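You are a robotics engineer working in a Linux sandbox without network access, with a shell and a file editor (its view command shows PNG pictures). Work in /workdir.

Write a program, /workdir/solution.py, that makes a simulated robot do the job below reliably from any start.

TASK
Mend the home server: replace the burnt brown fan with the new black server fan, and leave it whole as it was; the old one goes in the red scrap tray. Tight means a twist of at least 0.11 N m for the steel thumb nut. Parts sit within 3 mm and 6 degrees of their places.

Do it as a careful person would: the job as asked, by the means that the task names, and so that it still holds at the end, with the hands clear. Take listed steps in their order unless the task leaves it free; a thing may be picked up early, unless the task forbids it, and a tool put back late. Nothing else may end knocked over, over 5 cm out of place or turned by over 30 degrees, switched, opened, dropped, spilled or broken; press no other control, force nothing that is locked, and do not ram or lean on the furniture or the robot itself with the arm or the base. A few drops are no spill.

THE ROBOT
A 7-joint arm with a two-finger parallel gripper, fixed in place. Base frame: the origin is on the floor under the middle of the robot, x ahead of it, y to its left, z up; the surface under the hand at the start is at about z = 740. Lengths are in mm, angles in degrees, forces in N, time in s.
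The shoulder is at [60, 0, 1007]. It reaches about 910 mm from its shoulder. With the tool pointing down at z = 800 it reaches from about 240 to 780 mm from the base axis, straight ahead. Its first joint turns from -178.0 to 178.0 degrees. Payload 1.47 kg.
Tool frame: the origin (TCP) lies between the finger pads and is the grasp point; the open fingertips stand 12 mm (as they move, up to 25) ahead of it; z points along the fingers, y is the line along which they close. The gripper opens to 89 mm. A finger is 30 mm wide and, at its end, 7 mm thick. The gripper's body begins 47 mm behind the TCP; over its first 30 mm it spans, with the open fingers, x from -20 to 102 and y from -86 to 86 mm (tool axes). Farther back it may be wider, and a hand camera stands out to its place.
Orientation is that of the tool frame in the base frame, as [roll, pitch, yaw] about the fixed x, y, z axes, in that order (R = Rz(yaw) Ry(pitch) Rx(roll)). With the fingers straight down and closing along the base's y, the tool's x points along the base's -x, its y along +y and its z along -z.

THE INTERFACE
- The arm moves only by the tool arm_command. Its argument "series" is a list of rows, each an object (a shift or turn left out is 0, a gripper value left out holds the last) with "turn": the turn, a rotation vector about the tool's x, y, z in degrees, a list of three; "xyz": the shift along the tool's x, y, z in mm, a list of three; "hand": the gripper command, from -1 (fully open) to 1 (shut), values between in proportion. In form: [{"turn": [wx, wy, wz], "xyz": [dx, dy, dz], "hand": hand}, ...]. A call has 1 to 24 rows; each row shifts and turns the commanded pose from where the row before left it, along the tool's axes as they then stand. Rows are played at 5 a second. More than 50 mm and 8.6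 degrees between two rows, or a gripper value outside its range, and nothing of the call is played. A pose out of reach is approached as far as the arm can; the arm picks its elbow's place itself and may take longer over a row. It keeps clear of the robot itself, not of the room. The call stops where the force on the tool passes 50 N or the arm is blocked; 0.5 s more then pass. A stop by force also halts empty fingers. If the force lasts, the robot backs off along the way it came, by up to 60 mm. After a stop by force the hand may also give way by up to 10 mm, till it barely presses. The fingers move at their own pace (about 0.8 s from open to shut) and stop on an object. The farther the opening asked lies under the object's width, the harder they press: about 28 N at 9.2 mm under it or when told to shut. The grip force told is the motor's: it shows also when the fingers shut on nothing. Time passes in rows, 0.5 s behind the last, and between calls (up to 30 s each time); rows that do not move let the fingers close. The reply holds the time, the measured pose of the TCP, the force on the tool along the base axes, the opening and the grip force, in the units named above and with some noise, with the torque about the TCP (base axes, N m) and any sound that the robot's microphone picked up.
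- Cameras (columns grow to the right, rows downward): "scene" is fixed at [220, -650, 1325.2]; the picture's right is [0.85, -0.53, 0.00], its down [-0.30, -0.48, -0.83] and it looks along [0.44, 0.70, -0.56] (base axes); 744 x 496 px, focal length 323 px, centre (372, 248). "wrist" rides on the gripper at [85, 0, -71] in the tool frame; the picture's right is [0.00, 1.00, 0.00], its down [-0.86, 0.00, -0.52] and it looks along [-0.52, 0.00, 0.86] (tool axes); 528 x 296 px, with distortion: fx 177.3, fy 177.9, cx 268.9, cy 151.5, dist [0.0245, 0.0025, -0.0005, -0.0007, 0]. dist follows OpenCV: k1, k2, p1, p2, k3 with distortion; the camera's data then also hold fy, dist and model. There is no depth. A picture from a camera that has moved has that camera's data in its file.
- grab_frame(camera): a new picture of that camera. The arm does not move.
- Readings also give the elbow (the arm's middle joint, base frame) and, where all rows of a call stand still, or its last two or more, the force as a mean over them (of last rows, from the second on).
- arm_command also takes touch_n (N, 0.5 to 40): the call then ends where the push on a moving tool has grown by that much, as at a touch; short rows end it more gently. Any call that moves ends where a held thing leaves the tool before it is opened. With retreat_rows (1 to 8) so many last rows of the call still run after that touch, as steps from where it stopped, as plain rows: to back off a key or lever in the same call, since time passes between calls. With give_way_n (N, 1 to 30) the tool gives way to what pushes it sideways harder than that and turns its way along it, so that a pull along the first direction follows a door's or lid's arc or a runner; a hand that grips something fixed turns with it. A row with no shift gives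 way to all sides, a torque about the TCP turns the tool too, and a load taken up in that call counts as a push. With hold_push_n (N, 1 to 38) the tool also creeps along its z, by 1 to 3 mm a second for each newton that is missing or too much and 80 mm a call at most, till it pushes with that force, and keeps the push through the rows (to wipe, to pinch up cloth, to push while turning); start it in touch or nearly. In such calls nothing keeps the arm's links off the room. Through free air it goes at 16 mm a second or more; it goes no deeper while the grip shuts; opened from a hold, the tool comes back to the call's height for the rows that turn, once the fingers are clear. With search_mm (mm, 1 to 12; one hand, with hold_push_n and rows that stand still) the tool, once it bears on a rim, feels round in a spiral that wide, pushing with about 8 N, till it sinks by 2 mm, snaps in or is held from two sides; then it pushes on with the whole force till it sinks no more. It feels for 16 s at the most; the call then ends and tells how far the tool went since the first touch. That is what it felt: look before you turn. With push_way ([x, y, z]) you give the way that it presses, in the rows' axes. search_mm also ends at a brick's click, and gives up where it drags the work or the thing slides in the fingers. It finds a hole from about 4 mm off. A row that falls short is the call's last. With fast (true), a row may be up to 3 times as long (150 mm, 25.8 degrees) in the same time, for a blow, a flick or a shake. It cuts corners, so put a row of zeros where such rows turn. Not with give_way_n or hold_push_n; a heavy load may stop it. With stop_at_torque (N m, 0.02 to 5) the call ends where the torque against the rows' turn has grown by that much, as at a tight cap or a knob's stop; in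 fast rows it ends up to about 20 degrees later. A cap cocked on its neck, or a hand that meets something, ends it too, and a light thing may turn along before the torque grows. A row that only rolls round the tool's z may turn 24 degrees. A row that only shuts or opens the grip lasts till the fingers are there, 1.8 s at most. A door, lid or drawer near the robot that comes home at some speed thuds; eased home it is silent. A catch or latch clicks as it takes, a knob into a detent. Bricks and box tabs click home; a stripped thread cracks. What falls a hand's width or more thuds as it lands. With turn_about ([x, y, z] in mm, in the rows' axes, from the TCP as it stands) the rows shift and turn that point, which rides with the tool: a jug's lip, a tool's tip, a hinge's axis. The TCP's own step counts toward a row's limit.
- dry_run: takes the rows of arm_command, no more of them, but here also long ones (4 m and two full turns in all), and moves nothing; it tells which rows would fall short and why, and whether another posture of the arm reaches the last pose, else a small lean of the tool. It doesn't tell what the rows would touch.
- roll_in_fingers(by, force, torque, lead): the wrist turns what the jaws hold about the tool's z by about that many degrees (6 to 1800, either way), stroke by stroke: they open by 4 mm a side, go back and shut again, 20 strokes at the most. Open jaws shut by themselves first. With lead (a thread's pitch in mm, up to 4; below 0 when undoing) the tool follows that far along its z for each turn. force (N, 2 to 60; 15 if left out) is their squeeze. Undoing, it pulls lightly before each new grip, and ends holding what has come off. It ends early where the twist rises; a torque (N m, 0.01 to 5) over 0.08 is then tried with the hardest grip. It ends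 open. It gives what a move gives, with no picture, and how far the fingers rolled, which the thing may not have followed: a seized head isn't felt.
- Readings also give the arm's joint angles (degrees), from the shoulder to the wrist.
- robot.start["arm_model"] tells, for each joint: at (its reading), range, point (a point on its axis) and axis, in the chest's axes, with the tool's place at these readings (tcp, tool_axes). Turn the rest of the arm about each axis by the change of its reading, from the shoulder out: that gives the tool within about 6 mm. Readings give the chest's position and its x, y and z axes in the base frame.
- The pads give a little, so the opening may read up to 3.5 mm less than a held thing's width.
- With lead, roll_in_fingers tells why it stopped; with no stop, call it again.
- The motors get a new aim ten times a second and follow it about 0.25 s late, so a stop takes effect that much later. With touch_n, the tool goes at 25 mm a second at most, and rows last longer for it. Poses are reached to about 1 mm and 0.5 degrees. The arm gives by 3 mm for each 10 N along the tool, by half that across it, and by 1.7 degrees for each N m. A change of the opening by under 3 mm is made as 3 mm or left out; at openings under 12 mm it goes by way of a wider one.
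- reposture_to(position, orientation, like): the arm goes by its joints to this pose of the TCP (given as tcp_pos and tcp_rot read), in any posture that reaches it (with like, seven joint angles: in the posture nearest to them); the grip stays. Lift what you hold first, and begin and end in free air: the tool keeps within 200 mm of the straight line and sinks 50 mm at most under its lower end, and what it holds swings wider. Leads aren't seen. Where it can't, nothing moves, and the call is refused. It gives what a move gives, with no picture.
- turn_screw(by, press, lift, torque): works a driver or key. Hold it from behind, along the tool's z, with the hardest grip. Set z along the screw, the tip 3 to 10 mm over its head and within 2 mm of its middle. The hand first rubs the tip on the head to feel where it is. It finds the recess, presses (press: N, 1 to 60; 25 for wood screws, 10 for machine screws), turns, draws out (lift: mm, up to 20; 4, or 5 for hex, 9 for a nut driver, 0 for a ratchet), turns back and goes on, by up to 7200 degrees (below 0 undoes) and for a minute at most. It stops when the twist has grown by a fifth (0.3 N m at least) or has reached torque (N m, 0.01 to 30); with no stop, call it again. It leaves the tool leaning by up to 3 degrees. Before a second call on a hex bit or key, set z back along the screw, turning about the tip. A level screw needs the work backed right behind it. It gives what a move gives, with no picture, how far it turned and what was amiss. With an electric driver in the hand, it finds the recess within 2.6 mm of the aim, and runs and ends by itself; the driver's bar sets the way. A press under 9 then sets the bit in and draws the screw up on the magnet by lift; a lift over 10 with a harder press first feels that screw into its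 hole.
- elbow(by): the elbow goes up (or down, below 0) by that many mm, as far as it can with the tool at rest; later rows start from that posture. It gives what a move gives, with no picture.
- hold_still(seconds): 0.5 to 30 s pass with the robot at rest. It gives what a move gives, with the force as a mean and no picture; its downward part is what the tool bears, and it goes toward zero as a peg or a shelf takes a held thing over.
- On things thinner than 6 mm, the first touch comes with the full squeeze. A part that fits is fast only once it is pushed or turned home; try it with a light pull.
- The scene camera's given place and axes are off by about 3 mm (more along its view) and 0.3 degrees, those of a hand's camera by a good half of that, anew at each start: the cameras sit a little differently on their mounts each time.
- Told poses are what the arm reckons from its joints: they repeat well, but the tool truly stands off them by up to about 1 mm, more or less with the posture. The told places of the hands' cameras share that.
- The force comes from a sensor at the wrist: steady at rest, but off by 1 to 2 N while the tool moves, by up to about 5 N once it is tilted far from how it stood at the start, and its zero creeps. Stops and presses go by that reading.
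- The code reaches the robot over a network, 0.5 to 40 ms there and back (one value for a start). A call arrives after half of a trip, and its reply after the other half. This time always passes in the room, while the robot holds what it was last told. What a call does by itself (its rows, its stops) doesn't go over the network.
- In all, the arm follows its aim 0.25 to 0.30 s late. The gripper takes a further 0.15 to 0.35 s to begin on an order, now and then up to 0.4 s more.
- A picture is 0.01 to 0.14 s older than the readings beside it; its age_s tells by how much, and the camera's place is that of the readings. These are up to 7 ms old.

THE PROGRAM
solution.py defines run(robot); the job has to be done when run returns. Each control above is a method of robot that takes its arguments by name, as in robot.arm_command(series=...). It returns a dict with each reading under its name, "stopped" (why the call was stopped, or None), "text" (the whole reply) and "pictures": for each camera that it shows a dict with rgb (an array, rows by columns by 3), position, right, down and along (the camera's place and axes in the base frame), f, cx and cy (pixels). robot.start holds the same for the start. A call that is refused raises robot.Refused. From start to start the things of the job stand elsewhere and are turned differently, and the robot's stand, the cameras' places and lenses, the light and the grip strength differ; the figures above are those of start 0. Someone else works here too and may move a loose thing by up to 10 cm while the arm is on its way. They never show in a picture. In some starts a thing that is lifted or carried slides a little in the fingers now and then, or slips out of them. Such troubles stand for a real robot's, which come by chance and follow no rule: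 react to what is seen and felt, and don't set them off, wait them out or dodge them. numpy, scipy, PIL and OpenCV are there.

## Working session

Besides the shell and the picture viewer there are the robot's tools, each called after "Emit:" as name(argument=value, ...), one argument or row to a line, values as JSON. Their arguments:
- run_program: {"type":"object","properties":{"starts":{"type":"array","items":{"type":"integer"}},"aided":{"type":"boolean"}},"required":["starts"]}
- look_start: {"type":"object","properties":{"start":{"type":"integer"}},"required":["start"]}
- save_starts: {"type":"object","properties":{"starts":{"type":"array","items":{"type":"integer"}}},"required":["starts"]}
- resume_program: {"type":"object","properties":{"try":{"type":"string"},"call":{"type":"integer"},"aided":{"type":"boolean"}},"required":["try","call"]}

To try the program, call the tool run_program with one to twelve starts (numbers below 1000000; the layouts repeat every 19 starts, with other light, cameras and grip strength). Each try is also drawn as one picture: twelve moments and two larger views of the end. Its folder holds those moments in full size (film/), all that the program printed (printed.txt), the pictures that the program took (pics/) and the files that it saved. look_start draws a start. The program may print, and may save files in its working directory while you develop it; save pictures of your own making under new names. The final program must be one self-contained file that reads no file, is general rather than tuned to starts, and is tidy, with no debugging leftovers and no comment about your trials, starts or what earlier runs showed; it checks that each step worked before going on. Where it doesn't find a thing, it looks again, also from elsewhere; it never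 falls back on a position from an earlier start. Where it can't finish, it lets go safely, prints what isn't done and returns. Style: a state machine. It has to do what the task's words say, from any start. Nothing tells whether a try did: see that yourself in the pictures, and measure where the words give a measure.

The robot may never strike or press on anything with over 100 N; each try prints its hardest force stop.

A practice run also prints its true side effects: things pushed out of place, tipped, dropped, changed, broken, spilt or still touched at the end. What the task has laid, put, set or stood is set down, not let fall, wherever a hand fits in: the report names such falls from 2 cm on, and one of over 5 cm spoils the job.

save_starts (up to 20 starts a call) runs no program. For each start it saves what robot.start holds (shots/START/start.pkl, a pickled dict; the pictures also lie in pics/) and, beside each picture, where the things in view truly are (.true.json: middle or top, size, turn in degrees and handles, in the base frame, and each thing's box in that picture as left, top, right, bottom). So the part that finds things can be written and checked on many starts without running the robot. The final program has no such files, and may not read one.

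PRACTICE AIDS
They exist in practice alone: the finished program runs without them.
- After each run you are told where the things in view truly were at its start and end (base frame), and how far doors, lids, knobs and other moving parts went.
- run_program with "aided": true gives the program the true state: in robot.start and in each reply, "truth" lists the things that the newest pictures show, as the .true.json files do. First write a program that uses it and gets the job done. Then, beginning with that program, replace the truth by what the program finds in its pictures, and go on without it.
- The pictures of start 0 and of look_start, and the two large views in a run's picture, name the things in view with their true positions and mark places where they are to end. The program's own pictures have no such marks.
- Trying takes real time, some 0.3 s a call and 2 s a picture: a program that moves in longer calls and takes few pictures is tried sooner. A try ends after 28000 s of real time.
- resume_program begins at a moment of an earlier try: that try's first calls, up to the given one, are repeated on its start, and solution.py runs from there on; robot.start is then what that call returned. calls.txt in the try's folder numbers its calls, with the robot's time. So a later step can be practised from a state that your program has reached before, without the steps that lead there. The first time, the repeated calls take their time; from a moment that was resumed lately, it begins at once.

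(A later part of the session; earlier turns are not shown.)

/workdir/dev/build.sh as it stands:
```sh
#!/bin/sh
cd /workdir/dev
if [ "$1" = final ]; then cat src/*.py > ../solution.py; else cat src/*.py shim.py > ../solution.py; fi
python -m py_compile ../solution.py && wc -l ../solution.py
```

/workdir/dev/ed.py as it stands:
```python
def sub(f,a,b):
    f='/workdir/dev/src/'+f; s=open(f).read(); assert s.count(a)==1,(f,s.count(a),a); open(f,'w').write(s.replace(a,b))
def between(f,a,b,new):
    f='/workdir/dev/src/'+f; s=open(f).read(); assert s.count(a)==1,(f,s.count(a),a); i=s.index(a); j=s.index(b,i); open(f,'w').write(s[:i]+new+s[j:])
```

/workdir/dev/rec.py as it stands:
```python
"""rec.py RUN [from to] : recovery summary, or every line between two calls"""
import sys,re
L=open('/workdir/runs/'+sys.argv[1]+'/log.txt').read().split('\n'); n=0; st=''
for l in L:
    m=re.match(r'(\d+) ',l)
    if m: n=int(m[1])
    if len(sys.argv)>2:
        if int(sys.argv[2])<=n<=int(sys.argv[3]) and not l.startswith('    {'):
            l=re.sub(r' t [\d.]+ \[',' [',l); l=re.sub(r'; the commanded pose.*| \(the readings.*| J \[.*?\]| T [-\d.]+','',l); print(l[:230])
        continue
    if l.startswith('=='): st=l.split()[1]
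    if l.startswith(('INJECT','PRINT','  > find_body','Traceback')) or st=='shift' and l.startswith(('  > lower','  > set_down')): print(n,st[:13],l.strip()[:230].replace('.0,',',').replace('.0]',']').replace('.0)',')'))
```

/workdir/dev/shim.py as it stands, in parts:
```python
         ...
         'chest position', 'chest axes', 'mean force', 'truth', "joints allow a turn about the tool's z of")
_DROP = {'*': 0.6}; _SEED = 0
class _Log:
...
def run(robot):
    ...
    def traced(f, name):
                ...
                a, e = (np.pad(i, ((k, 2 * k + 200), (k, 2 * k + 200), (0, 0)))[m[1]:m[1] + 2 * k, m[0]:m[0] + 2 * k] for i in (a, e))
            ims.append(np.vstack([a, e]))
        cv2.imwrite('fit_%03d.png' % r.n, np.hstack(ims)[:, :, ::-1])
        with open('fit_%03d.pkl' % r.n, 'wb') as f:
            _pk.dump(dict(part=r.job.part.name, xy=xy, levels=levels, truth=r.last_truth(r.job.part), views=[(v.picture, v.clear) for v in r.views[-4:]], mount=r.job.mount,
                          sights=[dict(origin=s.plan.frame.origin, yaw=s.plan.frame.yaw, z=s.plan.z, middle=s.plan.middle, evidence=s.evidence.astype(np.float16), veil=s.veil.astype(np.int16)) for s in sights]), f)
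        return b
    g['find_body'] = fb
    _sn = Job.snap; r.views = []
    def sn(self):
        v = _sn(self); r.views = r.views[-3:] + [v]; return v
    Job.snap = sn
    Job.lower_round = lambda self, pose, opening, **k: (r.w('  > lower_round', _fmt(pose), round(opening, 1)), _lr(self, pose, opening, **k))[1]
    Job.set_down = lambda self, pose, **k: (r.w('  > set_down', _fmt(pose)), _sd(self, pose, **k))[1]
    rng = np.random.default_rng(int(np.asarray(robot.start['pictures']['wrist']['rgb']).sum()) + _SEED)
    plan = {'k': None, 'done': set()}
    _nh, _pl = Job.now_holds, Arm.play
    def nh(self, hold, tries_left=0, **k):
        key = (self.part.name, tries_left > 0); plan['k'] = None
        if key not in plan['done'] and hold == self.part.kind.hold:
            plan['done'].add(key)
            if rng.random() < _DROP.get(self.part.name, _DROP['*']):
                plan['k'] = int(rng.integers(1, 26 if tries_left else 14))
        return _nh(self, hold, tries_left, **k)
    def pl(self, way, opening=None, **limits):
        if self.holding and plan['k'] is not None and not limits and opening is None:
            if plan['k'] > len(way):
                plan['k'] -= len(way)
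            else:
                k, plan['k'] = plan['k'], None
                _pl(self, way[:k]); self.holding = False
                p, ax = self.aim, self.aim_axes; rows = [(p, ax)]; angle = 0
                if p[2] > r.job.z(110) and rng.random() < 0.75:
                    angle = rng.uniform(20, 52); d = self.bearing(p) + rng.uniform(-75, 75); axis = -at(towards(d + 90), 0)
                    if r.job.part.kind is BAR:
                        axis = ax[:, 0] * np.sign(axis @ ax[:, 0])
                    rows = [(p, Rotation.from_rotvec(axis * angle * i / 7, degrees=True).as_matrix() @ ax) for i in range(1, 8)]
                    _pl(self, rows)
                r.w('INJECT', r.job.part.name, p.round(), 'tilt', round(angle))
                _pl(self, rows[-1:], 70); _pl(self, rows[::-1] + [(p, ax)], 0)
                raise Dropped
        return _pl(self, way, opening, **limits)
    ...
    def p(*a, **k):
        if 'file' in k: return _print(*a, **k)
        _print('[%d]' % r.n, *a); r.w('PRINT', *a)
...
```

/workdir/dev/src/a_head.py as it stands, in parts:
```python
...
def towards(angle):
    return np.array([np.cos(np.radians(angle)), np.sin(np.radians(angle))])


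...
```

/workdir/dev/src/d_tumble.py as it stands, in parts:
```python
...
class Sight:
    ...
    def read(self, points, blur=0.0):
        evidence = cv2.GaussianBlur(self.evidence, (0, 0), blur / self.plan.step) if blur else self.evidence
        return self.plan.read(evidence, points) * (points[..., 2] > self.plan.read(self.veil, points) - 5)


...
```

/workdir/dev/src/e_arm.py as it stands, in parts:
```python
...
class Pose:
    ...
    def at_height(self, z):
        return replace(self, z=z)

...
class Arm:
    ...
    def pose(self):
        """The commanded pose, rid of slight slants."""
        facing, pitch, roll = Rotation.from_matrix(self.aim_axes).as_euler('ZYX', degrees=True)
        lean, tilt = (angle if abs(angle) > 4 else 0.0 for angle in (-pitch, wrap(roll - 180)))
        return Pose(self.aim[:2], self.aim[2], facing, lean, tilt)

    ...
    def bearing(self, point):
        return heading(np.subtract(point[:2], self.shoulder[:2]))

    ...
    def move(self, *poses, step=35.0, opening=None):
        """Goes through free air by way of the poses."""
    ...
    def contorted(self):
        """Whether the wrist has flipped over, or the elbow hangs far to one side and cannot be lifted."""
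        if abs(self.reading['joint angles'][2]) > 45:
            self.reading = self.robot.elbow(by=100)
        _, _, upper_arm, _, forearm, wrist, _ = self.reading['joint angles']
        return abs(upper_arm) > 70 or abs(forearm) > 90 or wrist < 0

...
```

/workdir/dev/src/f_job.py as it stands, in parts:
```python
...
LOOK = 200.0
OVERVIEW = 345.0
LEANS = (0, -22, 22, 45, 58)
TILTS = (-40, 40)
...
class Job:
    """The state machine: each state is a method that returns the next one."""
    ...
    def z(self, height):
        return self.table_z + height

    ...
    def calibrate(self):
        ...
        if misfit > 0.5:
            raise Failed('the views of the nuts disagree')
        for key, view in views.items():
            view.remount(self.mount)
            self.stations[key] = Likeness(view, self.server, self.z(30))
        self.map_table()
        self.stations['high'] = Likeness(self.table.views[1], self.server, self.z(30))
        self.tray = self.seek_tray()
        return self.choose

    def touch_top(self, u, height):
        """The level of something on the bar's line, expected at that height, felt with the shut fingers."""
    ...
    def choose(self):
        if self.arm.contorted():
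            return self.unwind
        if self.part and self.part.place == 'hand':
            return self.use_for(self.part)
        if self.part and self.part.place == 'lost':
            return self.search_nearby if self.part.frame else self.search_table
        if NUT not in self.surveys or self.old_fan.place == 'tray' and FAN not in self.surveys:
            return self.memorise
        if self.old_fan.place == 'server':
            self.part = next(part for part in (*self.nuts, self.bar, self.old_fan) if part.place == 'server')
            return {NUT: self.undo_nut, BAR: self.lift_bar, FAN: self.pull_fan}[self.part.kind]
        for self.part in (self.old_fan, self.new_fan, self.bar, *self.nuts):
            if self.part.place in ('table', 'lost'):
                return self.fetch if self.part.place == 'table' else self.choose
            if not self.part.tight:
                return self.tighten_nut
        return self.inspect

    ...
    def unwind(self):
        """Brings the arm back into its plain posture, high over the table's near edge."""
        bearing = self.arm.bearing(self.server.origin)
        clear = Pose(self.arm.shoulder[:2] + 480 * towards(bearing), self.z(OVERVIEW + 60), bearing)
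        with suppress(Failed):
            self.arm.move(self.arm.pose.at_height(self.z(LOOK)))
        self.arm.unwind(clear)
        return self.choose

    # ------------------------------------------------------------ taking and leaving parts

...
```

```bash
cd /workdir/dev; python - <<'E'
from ed import *
sub('f_job.py','LEANS = (0, -22, 22, 45, 58)','LEANS = (0, -22, 22, 45, 64)')
sub('f_job.py','        if self.arm.contorted():\n','        if self.arm.contorted() and self.visits[self.unwind, self.part] < 4:\n')
between('f_job.py','''        bearing = self.arm.bearing(self.server.origin)
        clear =''','''        return self.choose

    # ------------------------------------------------------------ taking and''','''        bearing = self.arm.bearing(self.server.origin)
        with suppress(Failed):
            self.arm.move(self.arm.pose.at_height(self.z(LOOK)))
        for lean in (0, 30, 50):
            with suppress(self.robot.Refused):
                self.arm.unwind(Pose(self.arm.shoulder[:2] + 520 * towards(bearing), self.z(OVERVIEW + 60), bearing, lean))
                break
''')
s=open('shim.py').read()
s=s.replace("if p[2] > r.job.z(110) and rng.random() < 0.75:","if p[2] > r.job.z(70) and rng.random() < 0.8:")
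s=s.replace("d = self.bearing(p) + rng.uniform(-75, 75)","d = self.bearing(p) + rng.uniform(60, 100) * rng.choice((-1, 1))")
s=s.replace("angle = rng.uniform(20, 52);","angle = rng.uniform(20, 52 if p[2] > r.job.z(110) else 32);")
s=s.replace("plan['k'] = int(rng.integers(1, 26 if tries_left else 14))","plan['k'] = int(rng.integers(1, 26 if tries_left else 14)) if rng.random() < 0.5 else int(rng.integers(3, 6))")
s=s.replace("    _sn = Job.snap;","    g['nut_at_rest'] = traced(nut_at_rest, 'find_body nut_at_rest')\n    _sn = Job.snap;")
s=s.replace("_DROP = {'*': 0.6}","_DROP = {'*': 0.6, 'bar': 0.25, 'burnt fan': 0.3}")
open('shim.py','w').write(s)
E
python t_plan.py | cut -c1-175 | head -24; sh build.sh
```

```text
new fan [608  57 773] slant 77 P(610.6,49.4,51.8,f109,l0,t0) w54/70 cost -16 skew 90 -> P(670.9,-29.4,22.7,f94,l64,t0) slant 31 tw 104 97 r612 held [ 8. -0. 19.] sink -5.8 3.0
new fan [711.   7. 754.] slant 90 P(711.2,4.2,30.8,f280,l-22,t0) w40/56 cost -51 skew 90 -> P(652.9,-128.4,24.7,f250,l64,t0) slant 4 tw -80 -98 r607 held [ 3.  0. 17.] sink -1
new fan [711.   7. 760.] slant 90 P(710.7,7.2,28.0,f370,l0,t0) w28/44 cost -50 skew 36 -> P(679.9,-20.4,25.6,f430,l64,t0) slant 26 tw 9 72 r620 held [-0.  0.  8.] sink -4.7 2.
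new fan [711.   7. 760.] slant 180 P(712.3,-1.7,30.8,f-80,l-22,t0) w40/56 cost 125 skew -90 -> P(652.9,-128.4,24.7,f-110,l64,t0) slant 94 tw -80 -98 r607 held [-4. -0. 13.] si
left nut [683.  -9. 750.] slant 90 P(693.4,-8.8,28.0,f360,l0,t0) w20/36 cost -37 skew 90 -> P(679.9,-20.4,26.0,f435,l64,t0) slant 26 tw 1 77 r620 held [-10.   0.  18.] sink -0
left nut [683.  -9. 750.] slant 90 P(690.5,-1.8,28.0,f405,l0,t0) w20/36 cost -35 skew 90 -> P(679.9,-20.4,26.0,f435,l64,t0) slant 26 tw 45 77 r620 held [-10.  -0.  18.] sink -
left nut [683.  -9. 750.] slant 90 P(683.4,1.2,28.0,f450,l0,t0) w20/36 cost -33 skew 90 -> P(679.9,-20.4,26.0,f450,l64,t0) slant 26 tw 90 92 r620 held [-10.   0.  18.] sink -0
left nut [683.  -9. 750.] slant 90 P(676.4,-1.8,28.0,f135,l0,t0) w20/36 cost -31 skew 90 -> P(679.9,-20.4,26.0,f90,l64,t0) slant 26 tw 135 92 r620 held [-10.  -0.  18.] sink -
left nut [683.  -9. 750.] slant 90 P(673.9,-5.9,28.0,f160,l0,t0) w21/37 cost -10 skew 80 -> P(679.9,-11.4,25.9,f100,l64,t0) slant 32 tw 161 101 r620 held [-10.   1.  18.] sink
left nut [683.  -9. 750.] slant 90 P(676.4,-15.9,28.0,f225,l0,t0) w20/36 cost -31 skew 90 -> P(679.9,-20.4,26.0,f90,l64,t0) slant 26 tw -134 92 r620 held [-10.  -0.  18.] sink
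left nut [683.  -9. 750.] slant 90 P(683.4,-18.8,28.0,f270,l0,t0) w20/36 cost -33 skew 90 -> P(652.9,-128.4,26.0,f270,l64,t0) slant 26 tw -88 -78 r607 held [-10.   0.  18.] si
left nut [683.  -9. 750.] slant 90 P(690.5,-15.9,28.0,f315,l0,t0) w20/36 cost -35 skew 90 -> P(679.9,-20.4,26.0,f435,l64,t0) slant 26 tw -44 77 r620 held [-10.  -0.  18.] sink
left nut [683.  -9. 746.] slant 180 P(673.2,-21.0,27.4,f50,l64,t0) w20/36 cost 150 skew 116 -> P(679.9,-20.4,29.8,f65,l-22,t0) slant 94 tw 52 67 r620 held [-12.  -0.  23.] sin
new fan [711.   7. 754.] slant 90 P(710.7,-7.7,27.0,f90,l64,t0) w40/56 cost -52 skew -90 -> P(670.9,-29.4,27.1,f75,l-22,t0) slant 4 tw 91 78 r612 held [-5. -0. 19.] sink -8.8 
new fan [711.   7. 754.] slant 90 P(710.7,7.2,26.9,f315,l0,t0) w40/56 cost -46 skew 90 -> P(670.9,-29.4,24.7,f435,l64,t0) slant 26 tw -46 78 r612 held [ 0. -0. 13.] sink -4.8 
new fan [711.   7. 754.] slant 90 P(710.7,7.2,26.9,f360,l0,t0) w40/56 cost -48 skew 90 -> P(670.9,-29.4,24.7,f435,l64,t0) slant 26 tw -1 78 r612 held [ 0.  0. 13.] sink -4.8 2
new fan [711.   7. 754.] slant 90 P(710.7,7.2,26.9,f405,l0,t0) w40/56 cost -46 skew 90 -> P(670.9,-29.4,24.7,f435,l64,t0) slant 26 tw 44 78 r612 held [-0. -0. 13.] sink -4.8 2
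new fan [711.   7. 754.] slant 90 P(710.7,7.2,26.9,f450,l0,t0) w40/56 cost -43 skew 90 -> P(670.9,-29.4,24.7,f450,l64,t0) slant 26 tw 89 93 r612 held [ 0. -0. 13.] sink -4.8 2
new fan [711.   7. 754.] slant 90 P(705.8,12.1,35.0,f-45,l64,t0) w40/56 cost -51 skew -90 -> P(670.9,-20.4,27.1,f-75,l-22,t0) slant 4 tw -46 -73 r611 held [-16.   0.  15.] sin
new fan [711.   7. 754.] slant 90 P(710.7,7.2,25.7,f160,l0,t0) w50/66 cost -18 skew 90 -> P(670.9,-20.4,23.4,f100,l64,t0) slant 32 tw 159 102 r611 held [ 0.  0. 12.] sink -9.1
new fan [711.   7. 754.] slant 90 P(700.1,-3.4,33.3,f45,l64,t0) w40/56 cost -53 skew -90 -> P(670.9,-29.4,27.1,f75,l-22,t0) slant 4 tw 45 78 r612 held [-11.   0.  22.] sink -9
left nut the hand cannot get at the left nut
left nut [577.  82. 754.] slant 90 P(575.3,77.1,44.2,f420,l-22,t0) w19/27 cost 186 skew 0 -> P(679.9,-20.4,26.0,f435,l0,t0) slant 76 tw 52 77 r620 held [16. -1. 26.] sink -11.
left nut [619. 130. 750.] slant 0 P(621.6,135.1,33.0,f60,l0,t0) w20/36 cost -58 skew -54 -> P(679.9,-20.4,25.9,f75,l0,t0) slant 0 tw 46 77 r620 held [-6. -0. 23.] sink -4.5 2.
2053 ../solution.py
```

```bash
cd /workdir/dev; sed -i 's/^LEANS = .*/LEANS = (0, -22, 22, 45, 56, 64)/' src/f_job.py; sh build.sh
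```

```text
2053 ../solution.py
```

Emit:
run_program(
  starts=[40,44,46,51,53,55,57,60],
  aided=true,
)

```text
start 40: the program ran to its end; ended at 1284 s after 702 calls; force stops 0; side effects: none; picture: runs/014_start40/film.png
truly, at the start (base frame, mm): open home server middle [544.0, 277.0, 770.0], turned -43.0 degrees; black server fan middle [492.0, 298.0, 765.0], turned -43.0 degrees; black server fan middle [726.0, 199.0, 760.0], turned 180.0 degrees; black server fan middle [568.0, 227.0, 765.0], turned -43.0 degrees; blue fan bar middle [530.0, 262.0, 793.0], turned -43.0 degrees; steel thumb nut middle [465.0, 324.0, 794.0], turned -43.0 degrees; steel thumb nut middle [596.0, 201.0, 794.0], turned -43.0 degrees; burnt brown fan middle [530.0, 262.0, 765.0], turned -43.0 degrees; red scrap tray top [316.0, 533.0, 744.0], turned -47.0 degrees
truly, at the end (base frame, mm): open home server middle [544.0, 277.0, 770.0], turned -43.0 degrees; black server fan middle [492.0, 298.0, 765.0], turned -43.0 degrees; black server fan middle [627.0, 83.0, 760.0], turned 13.0 degrees; black server fan middle [568.0, 227.0, 765.0], turned -43.0 degrees; blue fan bar middle [530.0, 262.0, 793.0], turned -44.0 degrees; steel thumb nut middle [371.0, 401.0, 746.0], turned -17.0 degrees; steel thumb nut middle [632.0, 315.0, 755.0], turned 9.0 degrees; burnt brown fan middle [530.0, 262.0, 765.0], turned -43.0 degrees; red scrap tray top [316.0, 533.0, 744.0], turned -47.0 degrees; server leaflet middle [602.0, 516.0, 883.0], turned -46.0 degrees
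[101] undo_nut: the left nut slipped
[190] undo_nut: the right nut slipped
[219] shift: the fingers did not close on the right nut
[231] shift: the fingers did not close on the right nut
[244] shift: the fingers did not close on the right nut
[321] search_table: the right nut is not to be seen within reach
[369] search_table: a pose is out of reach
[431] search_table: the right nut is not to be seen within reach
[489] search_table: the right nut is not to be seen within reach
[533] search_table: a pose is out of reach
[595] search_table: the right nut is not to be seen within reach
[653] search_table: the right nut is not to be seen within reach
[698] shift: the fingers did not close on the right nut
[702] Not done: the left nut is not in the server; the right nut is not in the server; the burnt fan is not in the tray; the new fan is not in the server
calls 702 t 1283.6

start 44: the program ran to its end; ended at 711 s after 438 calls; force stops 0; side effects: none; picture: runs/014_start44/film.png
truly, at the start (base frame, mm): open home server middle [378.0, 603.0, 770.0], turned -44.0 degrees; black server fan middle [326.0, 624.0, 765.0], turned -44.0 degrees; black server fan middle [544.0, 491.0, 760.0], turned 13.0 degrees; black server fan middle [401.0, 552.0, 765.0], turned -44.0 degrees; blue fan bar middle [363.0, 588.0, 793.0], turned -44.0 degrees; steel thumb nut middle [299.0, 651.0, 794.0], turned -44.0 degrees; steel thumb nut middle [428.0, 525.0, 794.0], turned -44.0 degrees; burnt brown fan middle [363.0, 588.0, 765.0], turned -44.0 degrees; red scrap tray top [192.0, 744.0, 744.0], turned -35.0 degrees
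truly, at the end (base frame, mm): open home server middle [377.0, 602.0, 770.0], turned -44.0 degrees; black server fan middle [326.0, 624.0, 765.0], turned -44.0 degrees; black server fan middle [544.0, 491.0, 760.0], turned 13.0 degrees; black server fan middle [400.0, 551.0, 765.0], turned -44.0 degrees; blue fan bar middle [336.0, 571.0, 753.0], turned -48.0 degrees; steel thumb nut middle [55.0, 691.0, 746.0], turned 23.0 degrees; steel thumb nut middle [483.0, 405.0, 746.0], turned -19.0 degrees; burnt brown fan middle [363.0, 588.0, 765.0], turned -44.0 degrees; red scrap tray top [192.0, 744.0, 744.0], turned -35.0 degrees; red scrap tray middle [192.0, 744.0, 754.0], turned -35.0 degrees; server leaflet middle [526.0, 776.0, 883.0], turned -33.0 degrees
[100] park: the left nut slipped
[195] park: the right nut slipped
[234] park: the bar slipped
[251] search_table: the bar is not to be seen within reach
[268] search_table: the bar is not to be seen within reach
[285] search_table: the bar is not to be seen within reach
[302] search_table: the bar is not to be seen within reach
[319] search_table: the bar is not to be seen within reach
[336] search_table: the bar is not to be seen within reach
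[353] search_table: the bar is not to be seen within reach
[370] search_table: the bar is not to be seen within reach
[387] search_table: the bar is not to be seen within reach
[404] search_table: the bar is not to be seen within reach
[421] search_table: the bar is not to be seen within reach
[438] search_table: the bar is not to be seen within reach
[438] Not done: the left nut is not in the server; the right nut is not in the server; the bar is not in the server; the burnt fan is not in the tray; the new fan is not in the server
calls 438 t 710.9

start 46: the program ran to its end; ended at 874 s after 525 calls; force stops 0; side effects: none; picture: runs/014_start46/film.png
truly, at the start (base frame, mm): open home server middle [587.0, 266.0, 770.0], turned -54.0 degrees; black server fan middle [539.0, 296.0, 765.0], turned -54.0 degrees; black server fan middle [821.0, 119.0, 760.0], turned -96.0 degrees; black server fan middle [601.0, 212.0, 765.0], turned -54.0 degrees; blue fan bar middle [570.0, 254.0, 793.0], turned -54.0 degrees; steel thumb nut middle [517.0, 327.0, 794.0], turned -54.0 degrees; steel thumb nut middle [623.0, 182.0, 794.0], turned -54.0 degrees; burnt brown fan middle [570.0, 254.0, 765.0], turned -54.0 degrees; red scrap tray top [436.0, 493.0, 744.0], turned -52.0 degrees; red scrap tray middle [436.0, 493.0, 754.0], turned -52.0 degrees
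truly, at the end (base frame, mm): open home server middle [586.0, 266.0, 770.0], turned -54.0 degrees; black server fan middle [539.0, 296.0, 765.0], turned -54.0 degrees; black server fan middle [821.0, 119.0, 760.0], turned -96.0 degrees; black server fan middle [601.0, 212.0, 765.0], turned -54.0 degrees; blue fan bar middle [645.0, 194.0, 759.0], turned -70.0 degrees; steel thumb nut middle [402.0, 366.0, 746.0], turned -20.0 degrees; steel thumb nut middle [671.0, 96.0, 746.0], turned -10.0 degrees; burnt brown fan middle [570.0, 254.0, 765.0], turned -53.0 degrees; red scrap tray top [436.0, 493.0, 744.0], turned -52.0 degrees; server leaflet middle [745.0, 428.0, 883.0], turned -51.0 degrees
[179] park: the bar slipped
[204] search_table: the bar is not to be seen within reach
[239] search_table: the bar is not to be seen within reach
[264] search_table: the bar is not to be seen within reach
[291] search_table: the bar is not to be seen within reach
[326] search_table: the bar is not to be seen within reach
[351] search_table: the bar is not to be seen within reach
[378] search_table: the bar is not to be seen within reach
[413] search_table: the bar is not to be seen within reach
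[438] search_table: the bar is not to be seen within reach
[465] search_table: the bar is not to be seen within reach
[500] search_table: the bar is not to be seen within reach
[525] search_table: the bar is not to be seen within reach
[525] Not done: the left nut is not in the server; the right nut is not in the server; the bar is not in the server; the burnt fan is not in the tray; the new fan is not in the server
calls 525 t 873.9

start 51: the program ran to its end; ended at 399 s after 267 calls; force stops 0; side effects: none; picture: runs/014_start51/film.png
truly, at the start (base frame, mm): open home server middle [574.0, 154.0, 770.0], turned -41.0 degrees; black server fan middle [521.0, 172.0, 765.0], turned -41.0 degrees; black server fan middle [682.0, -8.0, 760.0], turned 85.0 degrees; black server fan middle [600.0, 104.0, 765.0], turned -41.0 degrees; blue fan bar middle [560.0, 138.0, 793.0], turned -41.0 degrees; steel thumb nut middle [493.0, 197.0, 794.0], turned -41.0 degrees; steel thumb nut middle [628.0, 79.0, 794.0], turned -41.0 degrees; burnt brown fan middle [560.0, 138.0, 765.0], turned -41.0 degrees; red scrap tray top [403.0, 417.0, 744.0], turned -52.0 degrees; red scrap tray middle [403.0, 417.0, 754.0], turned -52.0 degrees; server leaflet middle [757.0, 312.0, 883.0], turned -49.0 degrees
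truly, at the end (base frame, mm): open home server middle [574.0, 154.0, 770.0], turned -41.0 degrees; black server fan middle [521.0, 172.0, 765.0], turned -41.0 degrees; black server fan middle [682.0, -8.0, 760.0], turned 85.0 degrees; black server fan middle [599.0, 104.0, 765.0], turned -41.0 degrees; blue fan bar middle [752.0, -30.0, 748.0], turned -86.0 degrees; steel thumb nut middle [401.0, 241.0, 746.0], turned 2.0 degrees; steel thumb nut middle [626.0, -65.0, 746.0], turned -162.0 degrees; burnt brown fan middle [312.0, 357.0, 760.0], turned -52.0 degrees; red scrap tray top [403.0, 417.0, 744.0], turned -52.0 degrees; red scrap tray middle [403.0, 417.0, 754.0], turned -52.0 degrees; server leaflet middle [757.0, 312.0, 883.0], turned -49.0 degrees
[203] scrap_fan: the burnt fan met the rim of the tray
[208] scrap_fan: the burnt fan met the rim of the tray
[213] scrap_fan: the burnt fan met the rim of the tray
[218] scrap_fan: the burnt fan met the rim of the tray
[223] scrap_fan: the burnt fan met the rim of the tray
[228] scrap_fan: the burnt fan met the rim of the tray
[235] scrap_fan: the burnt fan met the rim of the tray
[240] scrap_fan: the burnt fan met the rim of the tray
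[245] scrap_fan: the burnt fan met the rim of the tray
[250] scrap_fan: the burnt fan met the rim of the tray
[255] scrap_fan: the burnt fan met the rim of the tray
[260] scrap_fan: the burnt fan met the rim of the tray
[261] Not done: the left nut is not in the server; the right nut is not in the server; the bar is not in the server; the burnt fan is not in the tray; the new fan is not in the server
calls 267 t 398.6

start 53: the program ran to its end; ended at 709 s after 421 calls; force stops 0; side effects: none; picture: runs/014_start53/film.png
truly, at the start (base frame, mm): open home server middle [616.0, 340.0, 770.0], turned -61.0 degrees; black server fan middle [573.0, 376.0, 765.0], turned -61.0 degrees; black server fan middle [798.0, 227.0, 760.0], turned 36.0 degrees; black server fan middle [623.0, 284.0, 765.0], turned -61.0 degrees; blue fan bar middle [598.0, 330.0, 793.0], turned -61.0 degrees; steel thumb nut middle [555.0, 409.0, 794.0], turned -61.0 degrees; steel thumb nut middle [641.0, 251.0, 794.0], turned -61.0 degrees; burnt brown fan middle [598.0, 330.0, 765.0], turned -61.0 degrees; red scrap tray top [417.0, 547.0, 744.0], turned -45.0 degrees
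truly, at the end (base frame, mm): open home server middle [616.0, 339.0, 770.0], turned -62.0 degrees; black server fan middle [573.0, 375.0, 765.0], turned -62.0 degrees; black server fan middle [598.0, 329.0, 765.0], turned -62.0 degrees; black server fan middle [622.0, 284.0, 765.0], turned -62.0 degrees; blue fan bar middle [597.0, 330.0, 793.0], turned -62.0 degrees; steel thumb nut middle [555.0, 409.0, 794.0], turned -99.0 degrees; steel thumb nut middle [640.0, 251.0, 794.0], turned -56.0 degrees; burnt brown fan middle [416.0, 548.0, 764.0], turned -45.0 degrees; red scrap tray top [417.0, 547.0, 744.0], turned -45.0 degrees; server leaflet middle [759.0, 525.0, 883.0], turned -45.0 degrees; red scrap tray middle [417.0, 547.0, 754.0], turned -45.0 degrees
[163] park: the right nut slipped
[421] Done: the new fan is in, the bar is clamped, and the burnt fan is in the tray.
calls 421 t 709.4

start 55: the program ran to its end; ended at 846 s after 503 calls; force stops 0; side effects: fw nut1 on the floor; picture: runs/014_start55/film.png
truly, at the start (base frame, mm): open home server middle [382.0, 367.0, 770.0], turned -46.0 degrees; black server fan middle [332.0, 390.0, 765.0], turned -46.0 degrees; black server fan middle [609.0, 331.0, 760.0], turned -60.0 degrees; black server fan middle [404.0, 315.0, 765.0], turned -46.0 degrees; blue fan bar middle [368.0, 352.0, 793.0], turned -46.0 degrees; steel thumb nut middle [305.0, 417.0, 794.0], turned -46.0 degrees; steel thumb nut middle [430.0, 288.0, 794.0], turned -46.0 degrees; burnt brown fan middle [368.0, 353.0, 765.0], turned -46.0 degrees; red scrap tray top [179.0, 521.0, 744.0], turned -32.0 degrees; red scrap tray middle [179.0, 521.0, 754.0], turned -32.0 degrees
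truly, at the end (base frame, mm): open home server middle [382.0, 367.0, 770.0], turned -46.0 degrees; black server fan middle [331.0, 390.0, 765.0], turned -46.0 degrees; black server fan middle [368.0, 352.0, 765.0], turned -46.0 degrees; blue fan bar middle [367.0, 353.0, 793.0], turned 134.0 degrees; steel thumb nut middle [305.0, 417.0, 794.0], turned -92.0 degrees; burnt brown fan middle [180.0, 522.0, 764.0], turned -33.0 degrees; red scrap tray top [180.0, 522.0, 744.0], turned -32.0 degrees; red scrap tray middle [180.0, 522.0, 754.0], turned -32.0 degrees; server leaflet middle [560.0, 306.0, 804.0], turned -34.0 degrees
[244] fetch: the bar slipped
[256] shift: the fingers did not close on the bar
[387] fetch: the right nut slipped
[446] search_table: the right nut is not to be seen within reach
[502] search_table: there is no pose to look from
[503] search_nearby: there is no pose to look from
[503] search_nearby: there is no pose to look from
[503] search_nearby: there is no pose to look from
[503] search_nearby: there is no pose to look from
[503] search_nearby: there is no pose to look from
[503] search_nearby: there is no pose to look from
[503] search_nearby: there is no pose to look from
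[503] search_nearby: there is no pose to look from
[503] search_nearby: there is no pose to look from
[503] search_nearby: there is no pose to look from
[503] Not done: the right nut is not in the server
calls 503 t 845.9

start 57: the program ran to its end; ended at 958 s after 553 calls; force stops 0; side effects: none; picture: runs/014_start57/film.png
truly, at the start (base frame, mm): open home server middle [478.0, 477.0, 770.0], turned -50.0 degrees; black server fan middle [429.0, 504.0, 765.0], turned -50.0 degrees; black server fan middle [672.0, 375.0, 760.0], turned -120.0 degrees; black server fan middle [495.0, 424.0, 765.0], turned -50.0 degrees; blue fan bar middle [462.0, 464.0, 793.0], turned -50.0 degrees; steel thumb nut middle [404.0, 533.0, 794.0], turned -50.0 degrees; steel thumb nut middle [520.0, 395.0, 794.0], turned -50.0 degrees; burnt brown fan middle [462.0, 464.0, 765.0], turned -50.0 degrees; red scrap tray top [240.0, 676.0, 744.0], turned -34.0 degrees
truly, at the end (base frame, mm): open home server middle [477.0, 477.0, 770.0], turned -50.0 degrees; black server fan middle [428.0, 504.0, 765.0], turned -50.0 degrees; black server fan middle [462.0, 464.0, 765.0], turned -50.0 degrees; black server fan middle [495.0, 423.0, 765.0], turned -50.0 degrees; blue fan bar middle [461.0, 463.0, 793.0], turned -50.0 degrees; steel thumb nut middle [404.0, 533.0, 794.0], turned 131.0 degrees; steel thumb nut middle [519.0, 395.0, 794.0], turned 153.0 degrees; burnt brown fan middle [239.0, 677.0, 764.0], turned -35.0 degrees; red scrap tray top [239.0, 677.0, 744.0], turned -34.0 degrees; server leaflet middle [555.0, 711.0, 883.0], turned -32.0 degrees
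[241] fit_fan: the new fan slipped
[335] fetch: the left nut slipped
[471] fit_nut: the right nut slipped
[553] Done: the new fan is in, the bar is clamped, and the burnt fan is in the tray.
calls 553 t 958.4

start 60: the program ran to its end; ended at 1089 s after 603 calls; force stops 0; side effects: none; picture: runs/014_start60/film.png
truly, at the start (base frame, mm): open home server middle [416.0, 437.0, 770.0], turned -10.0 degrees; black server fan middle [361.0, 427.0, 765.0], turned -10.0 degrees; black server fan middle [576.0, 253.0, 760.0], turned 168.0 degrees; black server fan middle [463.0, 408.0, 765.0], turned -10.0 degrees; blue fan bar middle [412.0, 417.0, 793.0], turned -10.0 degrees; steel thumb nut middle [323.0, 433.0, 794.0], turned -10.0 degrees; steel thumb nut middle [501.0, 401.0, 794.0], turned -10.0 degrees; burnt brown fan middle [412.0, 417.0, 765.0], turned -10.0 degrees; red scrap tray top [201.0, 574.0, 744.0], turned -31.0 degrees; red scrap tray middle [201.0, 574.0, 754.0], turned -31.0 degrees
truly, at the end (base frame, mm): open home server middle [415.0, 437.0, 770.0], turned -10.0 degrees; black server fan middle [360.0, 426.0, 765.0], turned -11.0 degrees; black server fan middle [412.0, 417.0, 765.0], turned -11.0 degrees; black server fan middle [463.0, 407.0, 765.0], turned -10.0 degrees; blue fan bar middle [411.0, 417.0, 793.0], turned -11.0 degrees; steel thumb nut middle [323.0, 433.0, 794.0], turned -109.0 degrees; steel thumb nut middle [500.0, 401.0, 794.0], turned -66.0 degrees; burnt brown fan middle [200.0, 575.0, 764.0], turned -31.0 degrees; red scrap tray top [201.0, 574.0, 744.0], turned -31.0 degrees; server leaflet middle [567.0, 623.0, 883.0], turned -31.0 degrees; red scrap tray middle [201.0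, 574.0, 754.0], turned -31.0 degrees
[178] park: the bar slipped
[253] fetch: the new fan slipped
[300] shift: the fingers met something beside the new fan
[314] shift: the fingers did not close on the new fan
[389] fetch: the left nut slipped
[481] fetch: the right nut slipped
[603] Done: the new fan is in, the bar is clamped, and the burnt fan is in the tray.
calls 603 t 1088.9
```

```bash
cd /workdir/dev; python rec.py 014_start51 186 210 | cut -c1-260
```

```text
186 PIC blue fan bar [752, -30, 838] y-86.0 t0 ; steel thumb nut [626, -65, 746] y-162.0 t0
  > clear_parking = P(751.8,-29.3,766.4,f94.1,l0,t0)
  > set_down P(751.8,-29.3,769.7,f94.1,l0,t0)
187 arm_ 4  [751.3, -29.4, 789.3] [-180.0, 0.1, 94.2] F [-0.5, -0.5, 0.1] w 11.9 27.5 e [-0.5, -0.1, -0.4] 
188 arm_ 20 {'touch_n': 3} [751.7, -29.1, 769.3] [-180.0, 0.0, 94.1] F [-0.3, -0.8, 1.0] w 11.9 28.3 e [-0.1, 0.2, 19.6] stopped in row 13: the force on the tool changed by as much as was asked
189 arm_ 1  [751.6, -29.1, 769.2] [-180.0, 0.0, 94.1] F [-0.5, -0.5, 0.5] w 28.1 0.0 e [-0.2, 0.2, -0.1] 
190 arm_ 6  [751.4, -29.0, 860.1] [-180.0, 0.0, 94.1] F [-0.5, -0.3, 0.5] w 28.1 0.0 e [-0.4, 0.3, 0.4] 
== pull_fan burnt fan call 190 t 316.3
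191 arm_ 9  [558.8, 138.6, 859.7] [180.0, 0.2, 139.0] F [-0.3, 0.0, 0.3] w 60.1 0.0 e [-0.9, 0.0, 0.0] 
192 arm_ 1  [559.1, 138.4, 859.6] [180.0, 0.1, 139.0] F [-0.4, 0.1, 0.2] w 60.1 0.1 e [-0.6, -0.2, -0.1] 
193 PIC blue fan bar [752, -30, 748] y-86.0 t0
  > like = (F(559.7,138.6,-40.97),0.82)
  > find_fan = F(520.8,173.3,-40.97)
  > find_fan = F(599.3,105.2,-40.97)
  > lower_round P(559.7,138.6,789.7,f139.0,l0,t0) 44
194 arm_ 3  [558.9, 138.4, 811.3] [180.0, 0.1, 139.0] F [-0.5, -0.4, 0.0] w 43.9 0.1 e [-0.7, -0.2, -0.4] 
195 arm_ 6 {'touch_n': 6} [559.7, 138.7, 789.9] [180.0, 0.1, 139.0] F [-0.2, -0.3, 0.3] w 43.9 0.1 e [0.1, 0.1, 0.2] 
196 arm_ 1  [559.8, 138.8, 790.0] [180.0, 0.1, 139.0] F [-0.3, -0.3, 0.2] w 28.1 28.1 e [0.2, 0.2, 0.3] 
197 PIC burnt brown fan [560, 139, 765] y-41.0 t0
  > find_fan = F(560.6,139.8,319.03)
  > offset_in_hand = 0.06
198 arm_ 7 {'touch_n': 10} [558.9, 138.6, 810.2] [180.0, 0.1, 139.0] F [-0.1, -0.3, 0.0] w 28.1 27.9 e [-0.7, 0.0, 0.5] 
199 arm_ 5  [559.4, 139.0, 859.9] [180.0, 0.1, 139.0] F [-0.6, -0.5, -0.1] w 28.1 27.6 e [-0.2, 0.4, 0.2] 
== scrap_fan burnt fan call 199 t 328.6
  > tray_pose = P(401.0,418.1,788.7,f127.7,l0,t0)
200 arm_ 14  [400.4, 418.8, 860.0] [179.9, -0.1, 127.8] F [-0.7, -0.5, 0.3] w 28.1 27.7 e [-0.6, 0.7, 0.3] 
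201 PIC steel thumb nut [401, 241, 746] y2.0 t0 ; burnt brown fan [400, 420, 817] y-52.0 t8
  > find_tray = F(401.9,417.2,-52.31)
  > tray_pose = P(401.9,417.2,788.7,f127.7,l0,t0)
  > set_down P(401.9,417.2,788.7,f127.7,l0,t0)
202 arm_ 4  [401.6, 417.3, 809.4] [179.9, -0.1, 127.8] F [-0.3, -0.2, 0.8] w 28.1 28.0 e [-0.3, 0.1, 0.7] 
203 arm_ 21 {'touch_n': 3} [401.6, 417.1, 809.4] [-180.0, -0.1, 127.8] F [-0.6, -0.4, 0.7] w 28.1 27.8 e [-0.3, -0.1, 40.7] stopped in row 2: the force on the tool changed by as much as was asked
PRINT scrap_fan: the burnt fan met the rim of the tray
== recover burnt fan call 203 t 334.7
204 arm_ 4  [401.7, 417.7, 860.6] [-180.0, -0.1, 127.8] F [-0.5, 0.0, -0.4] w 28.1 28.2 e [-0.2, 0.4, 0.9] 
== scrap_fan burnt fan call 204 t 336.0
  > tray_pose = P(401.9,417.2,788.7,f127.7,l0,t0)
205 arm_ 1  [401.6, 417.4, 860.5] [179.9, -0.1, 127.8] F [-0.6, 0.0, -0.5] w 28.1 28.0 e [-0.3, 0.2, 0.8] 
206 PIC burnt brown fan [401, 418, 817] y-52.0 t7
  > find_tray = F(402.2,417.4,-52.31)
  > tray_pose = P(402.2,417.4,788.7,f127.7,l0,t0)
  > set_down P(402.2,417.4,788.7,f127.7,l0,t0)
207 arm_ 4  [402.0, 418.0, 809.5] [179.9, -0.1, 127.8] F [0.0, -0.3, 0.7] w 28.1 28.1 e [-0.1, 0.6, 0.8] 
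208 arm_ 21 {'touch_n': 3} [401.9, 417.9, 809.4] [-180.0, -0.1, 127.8] F [-0.6, -0.2, 1.1] w 28.1 28.3 e [-0.2, 0.5, 40.7] stopped in row 3: the force on the tool changed by as much as was asked
PRINT scrap_fan: the burnt fan met the rim of the tray
== recover burnt fan call 208 t 339.6
209 arm_ 4  [402.0, 417.2, 860.6] [-180.0, -0.1, 127.8] F [-0.2, -0.3, -0.1] w 28.1 27.6 e [-0.1, -0.2, 0.9] 
== scrap_fan burnt fan call 209 t 340.9
  > tray_pose = P(402.2,417.4,788.7,f127.7,l0,t0)
210 arm_ 1  [401.9, 417.3, 860.4] [-180.0, -0.1, 127.8] F [-0.4, -0.4, -0.3] w 28.1 27.7 e [-0.3, -0.1, 0.7] 
```

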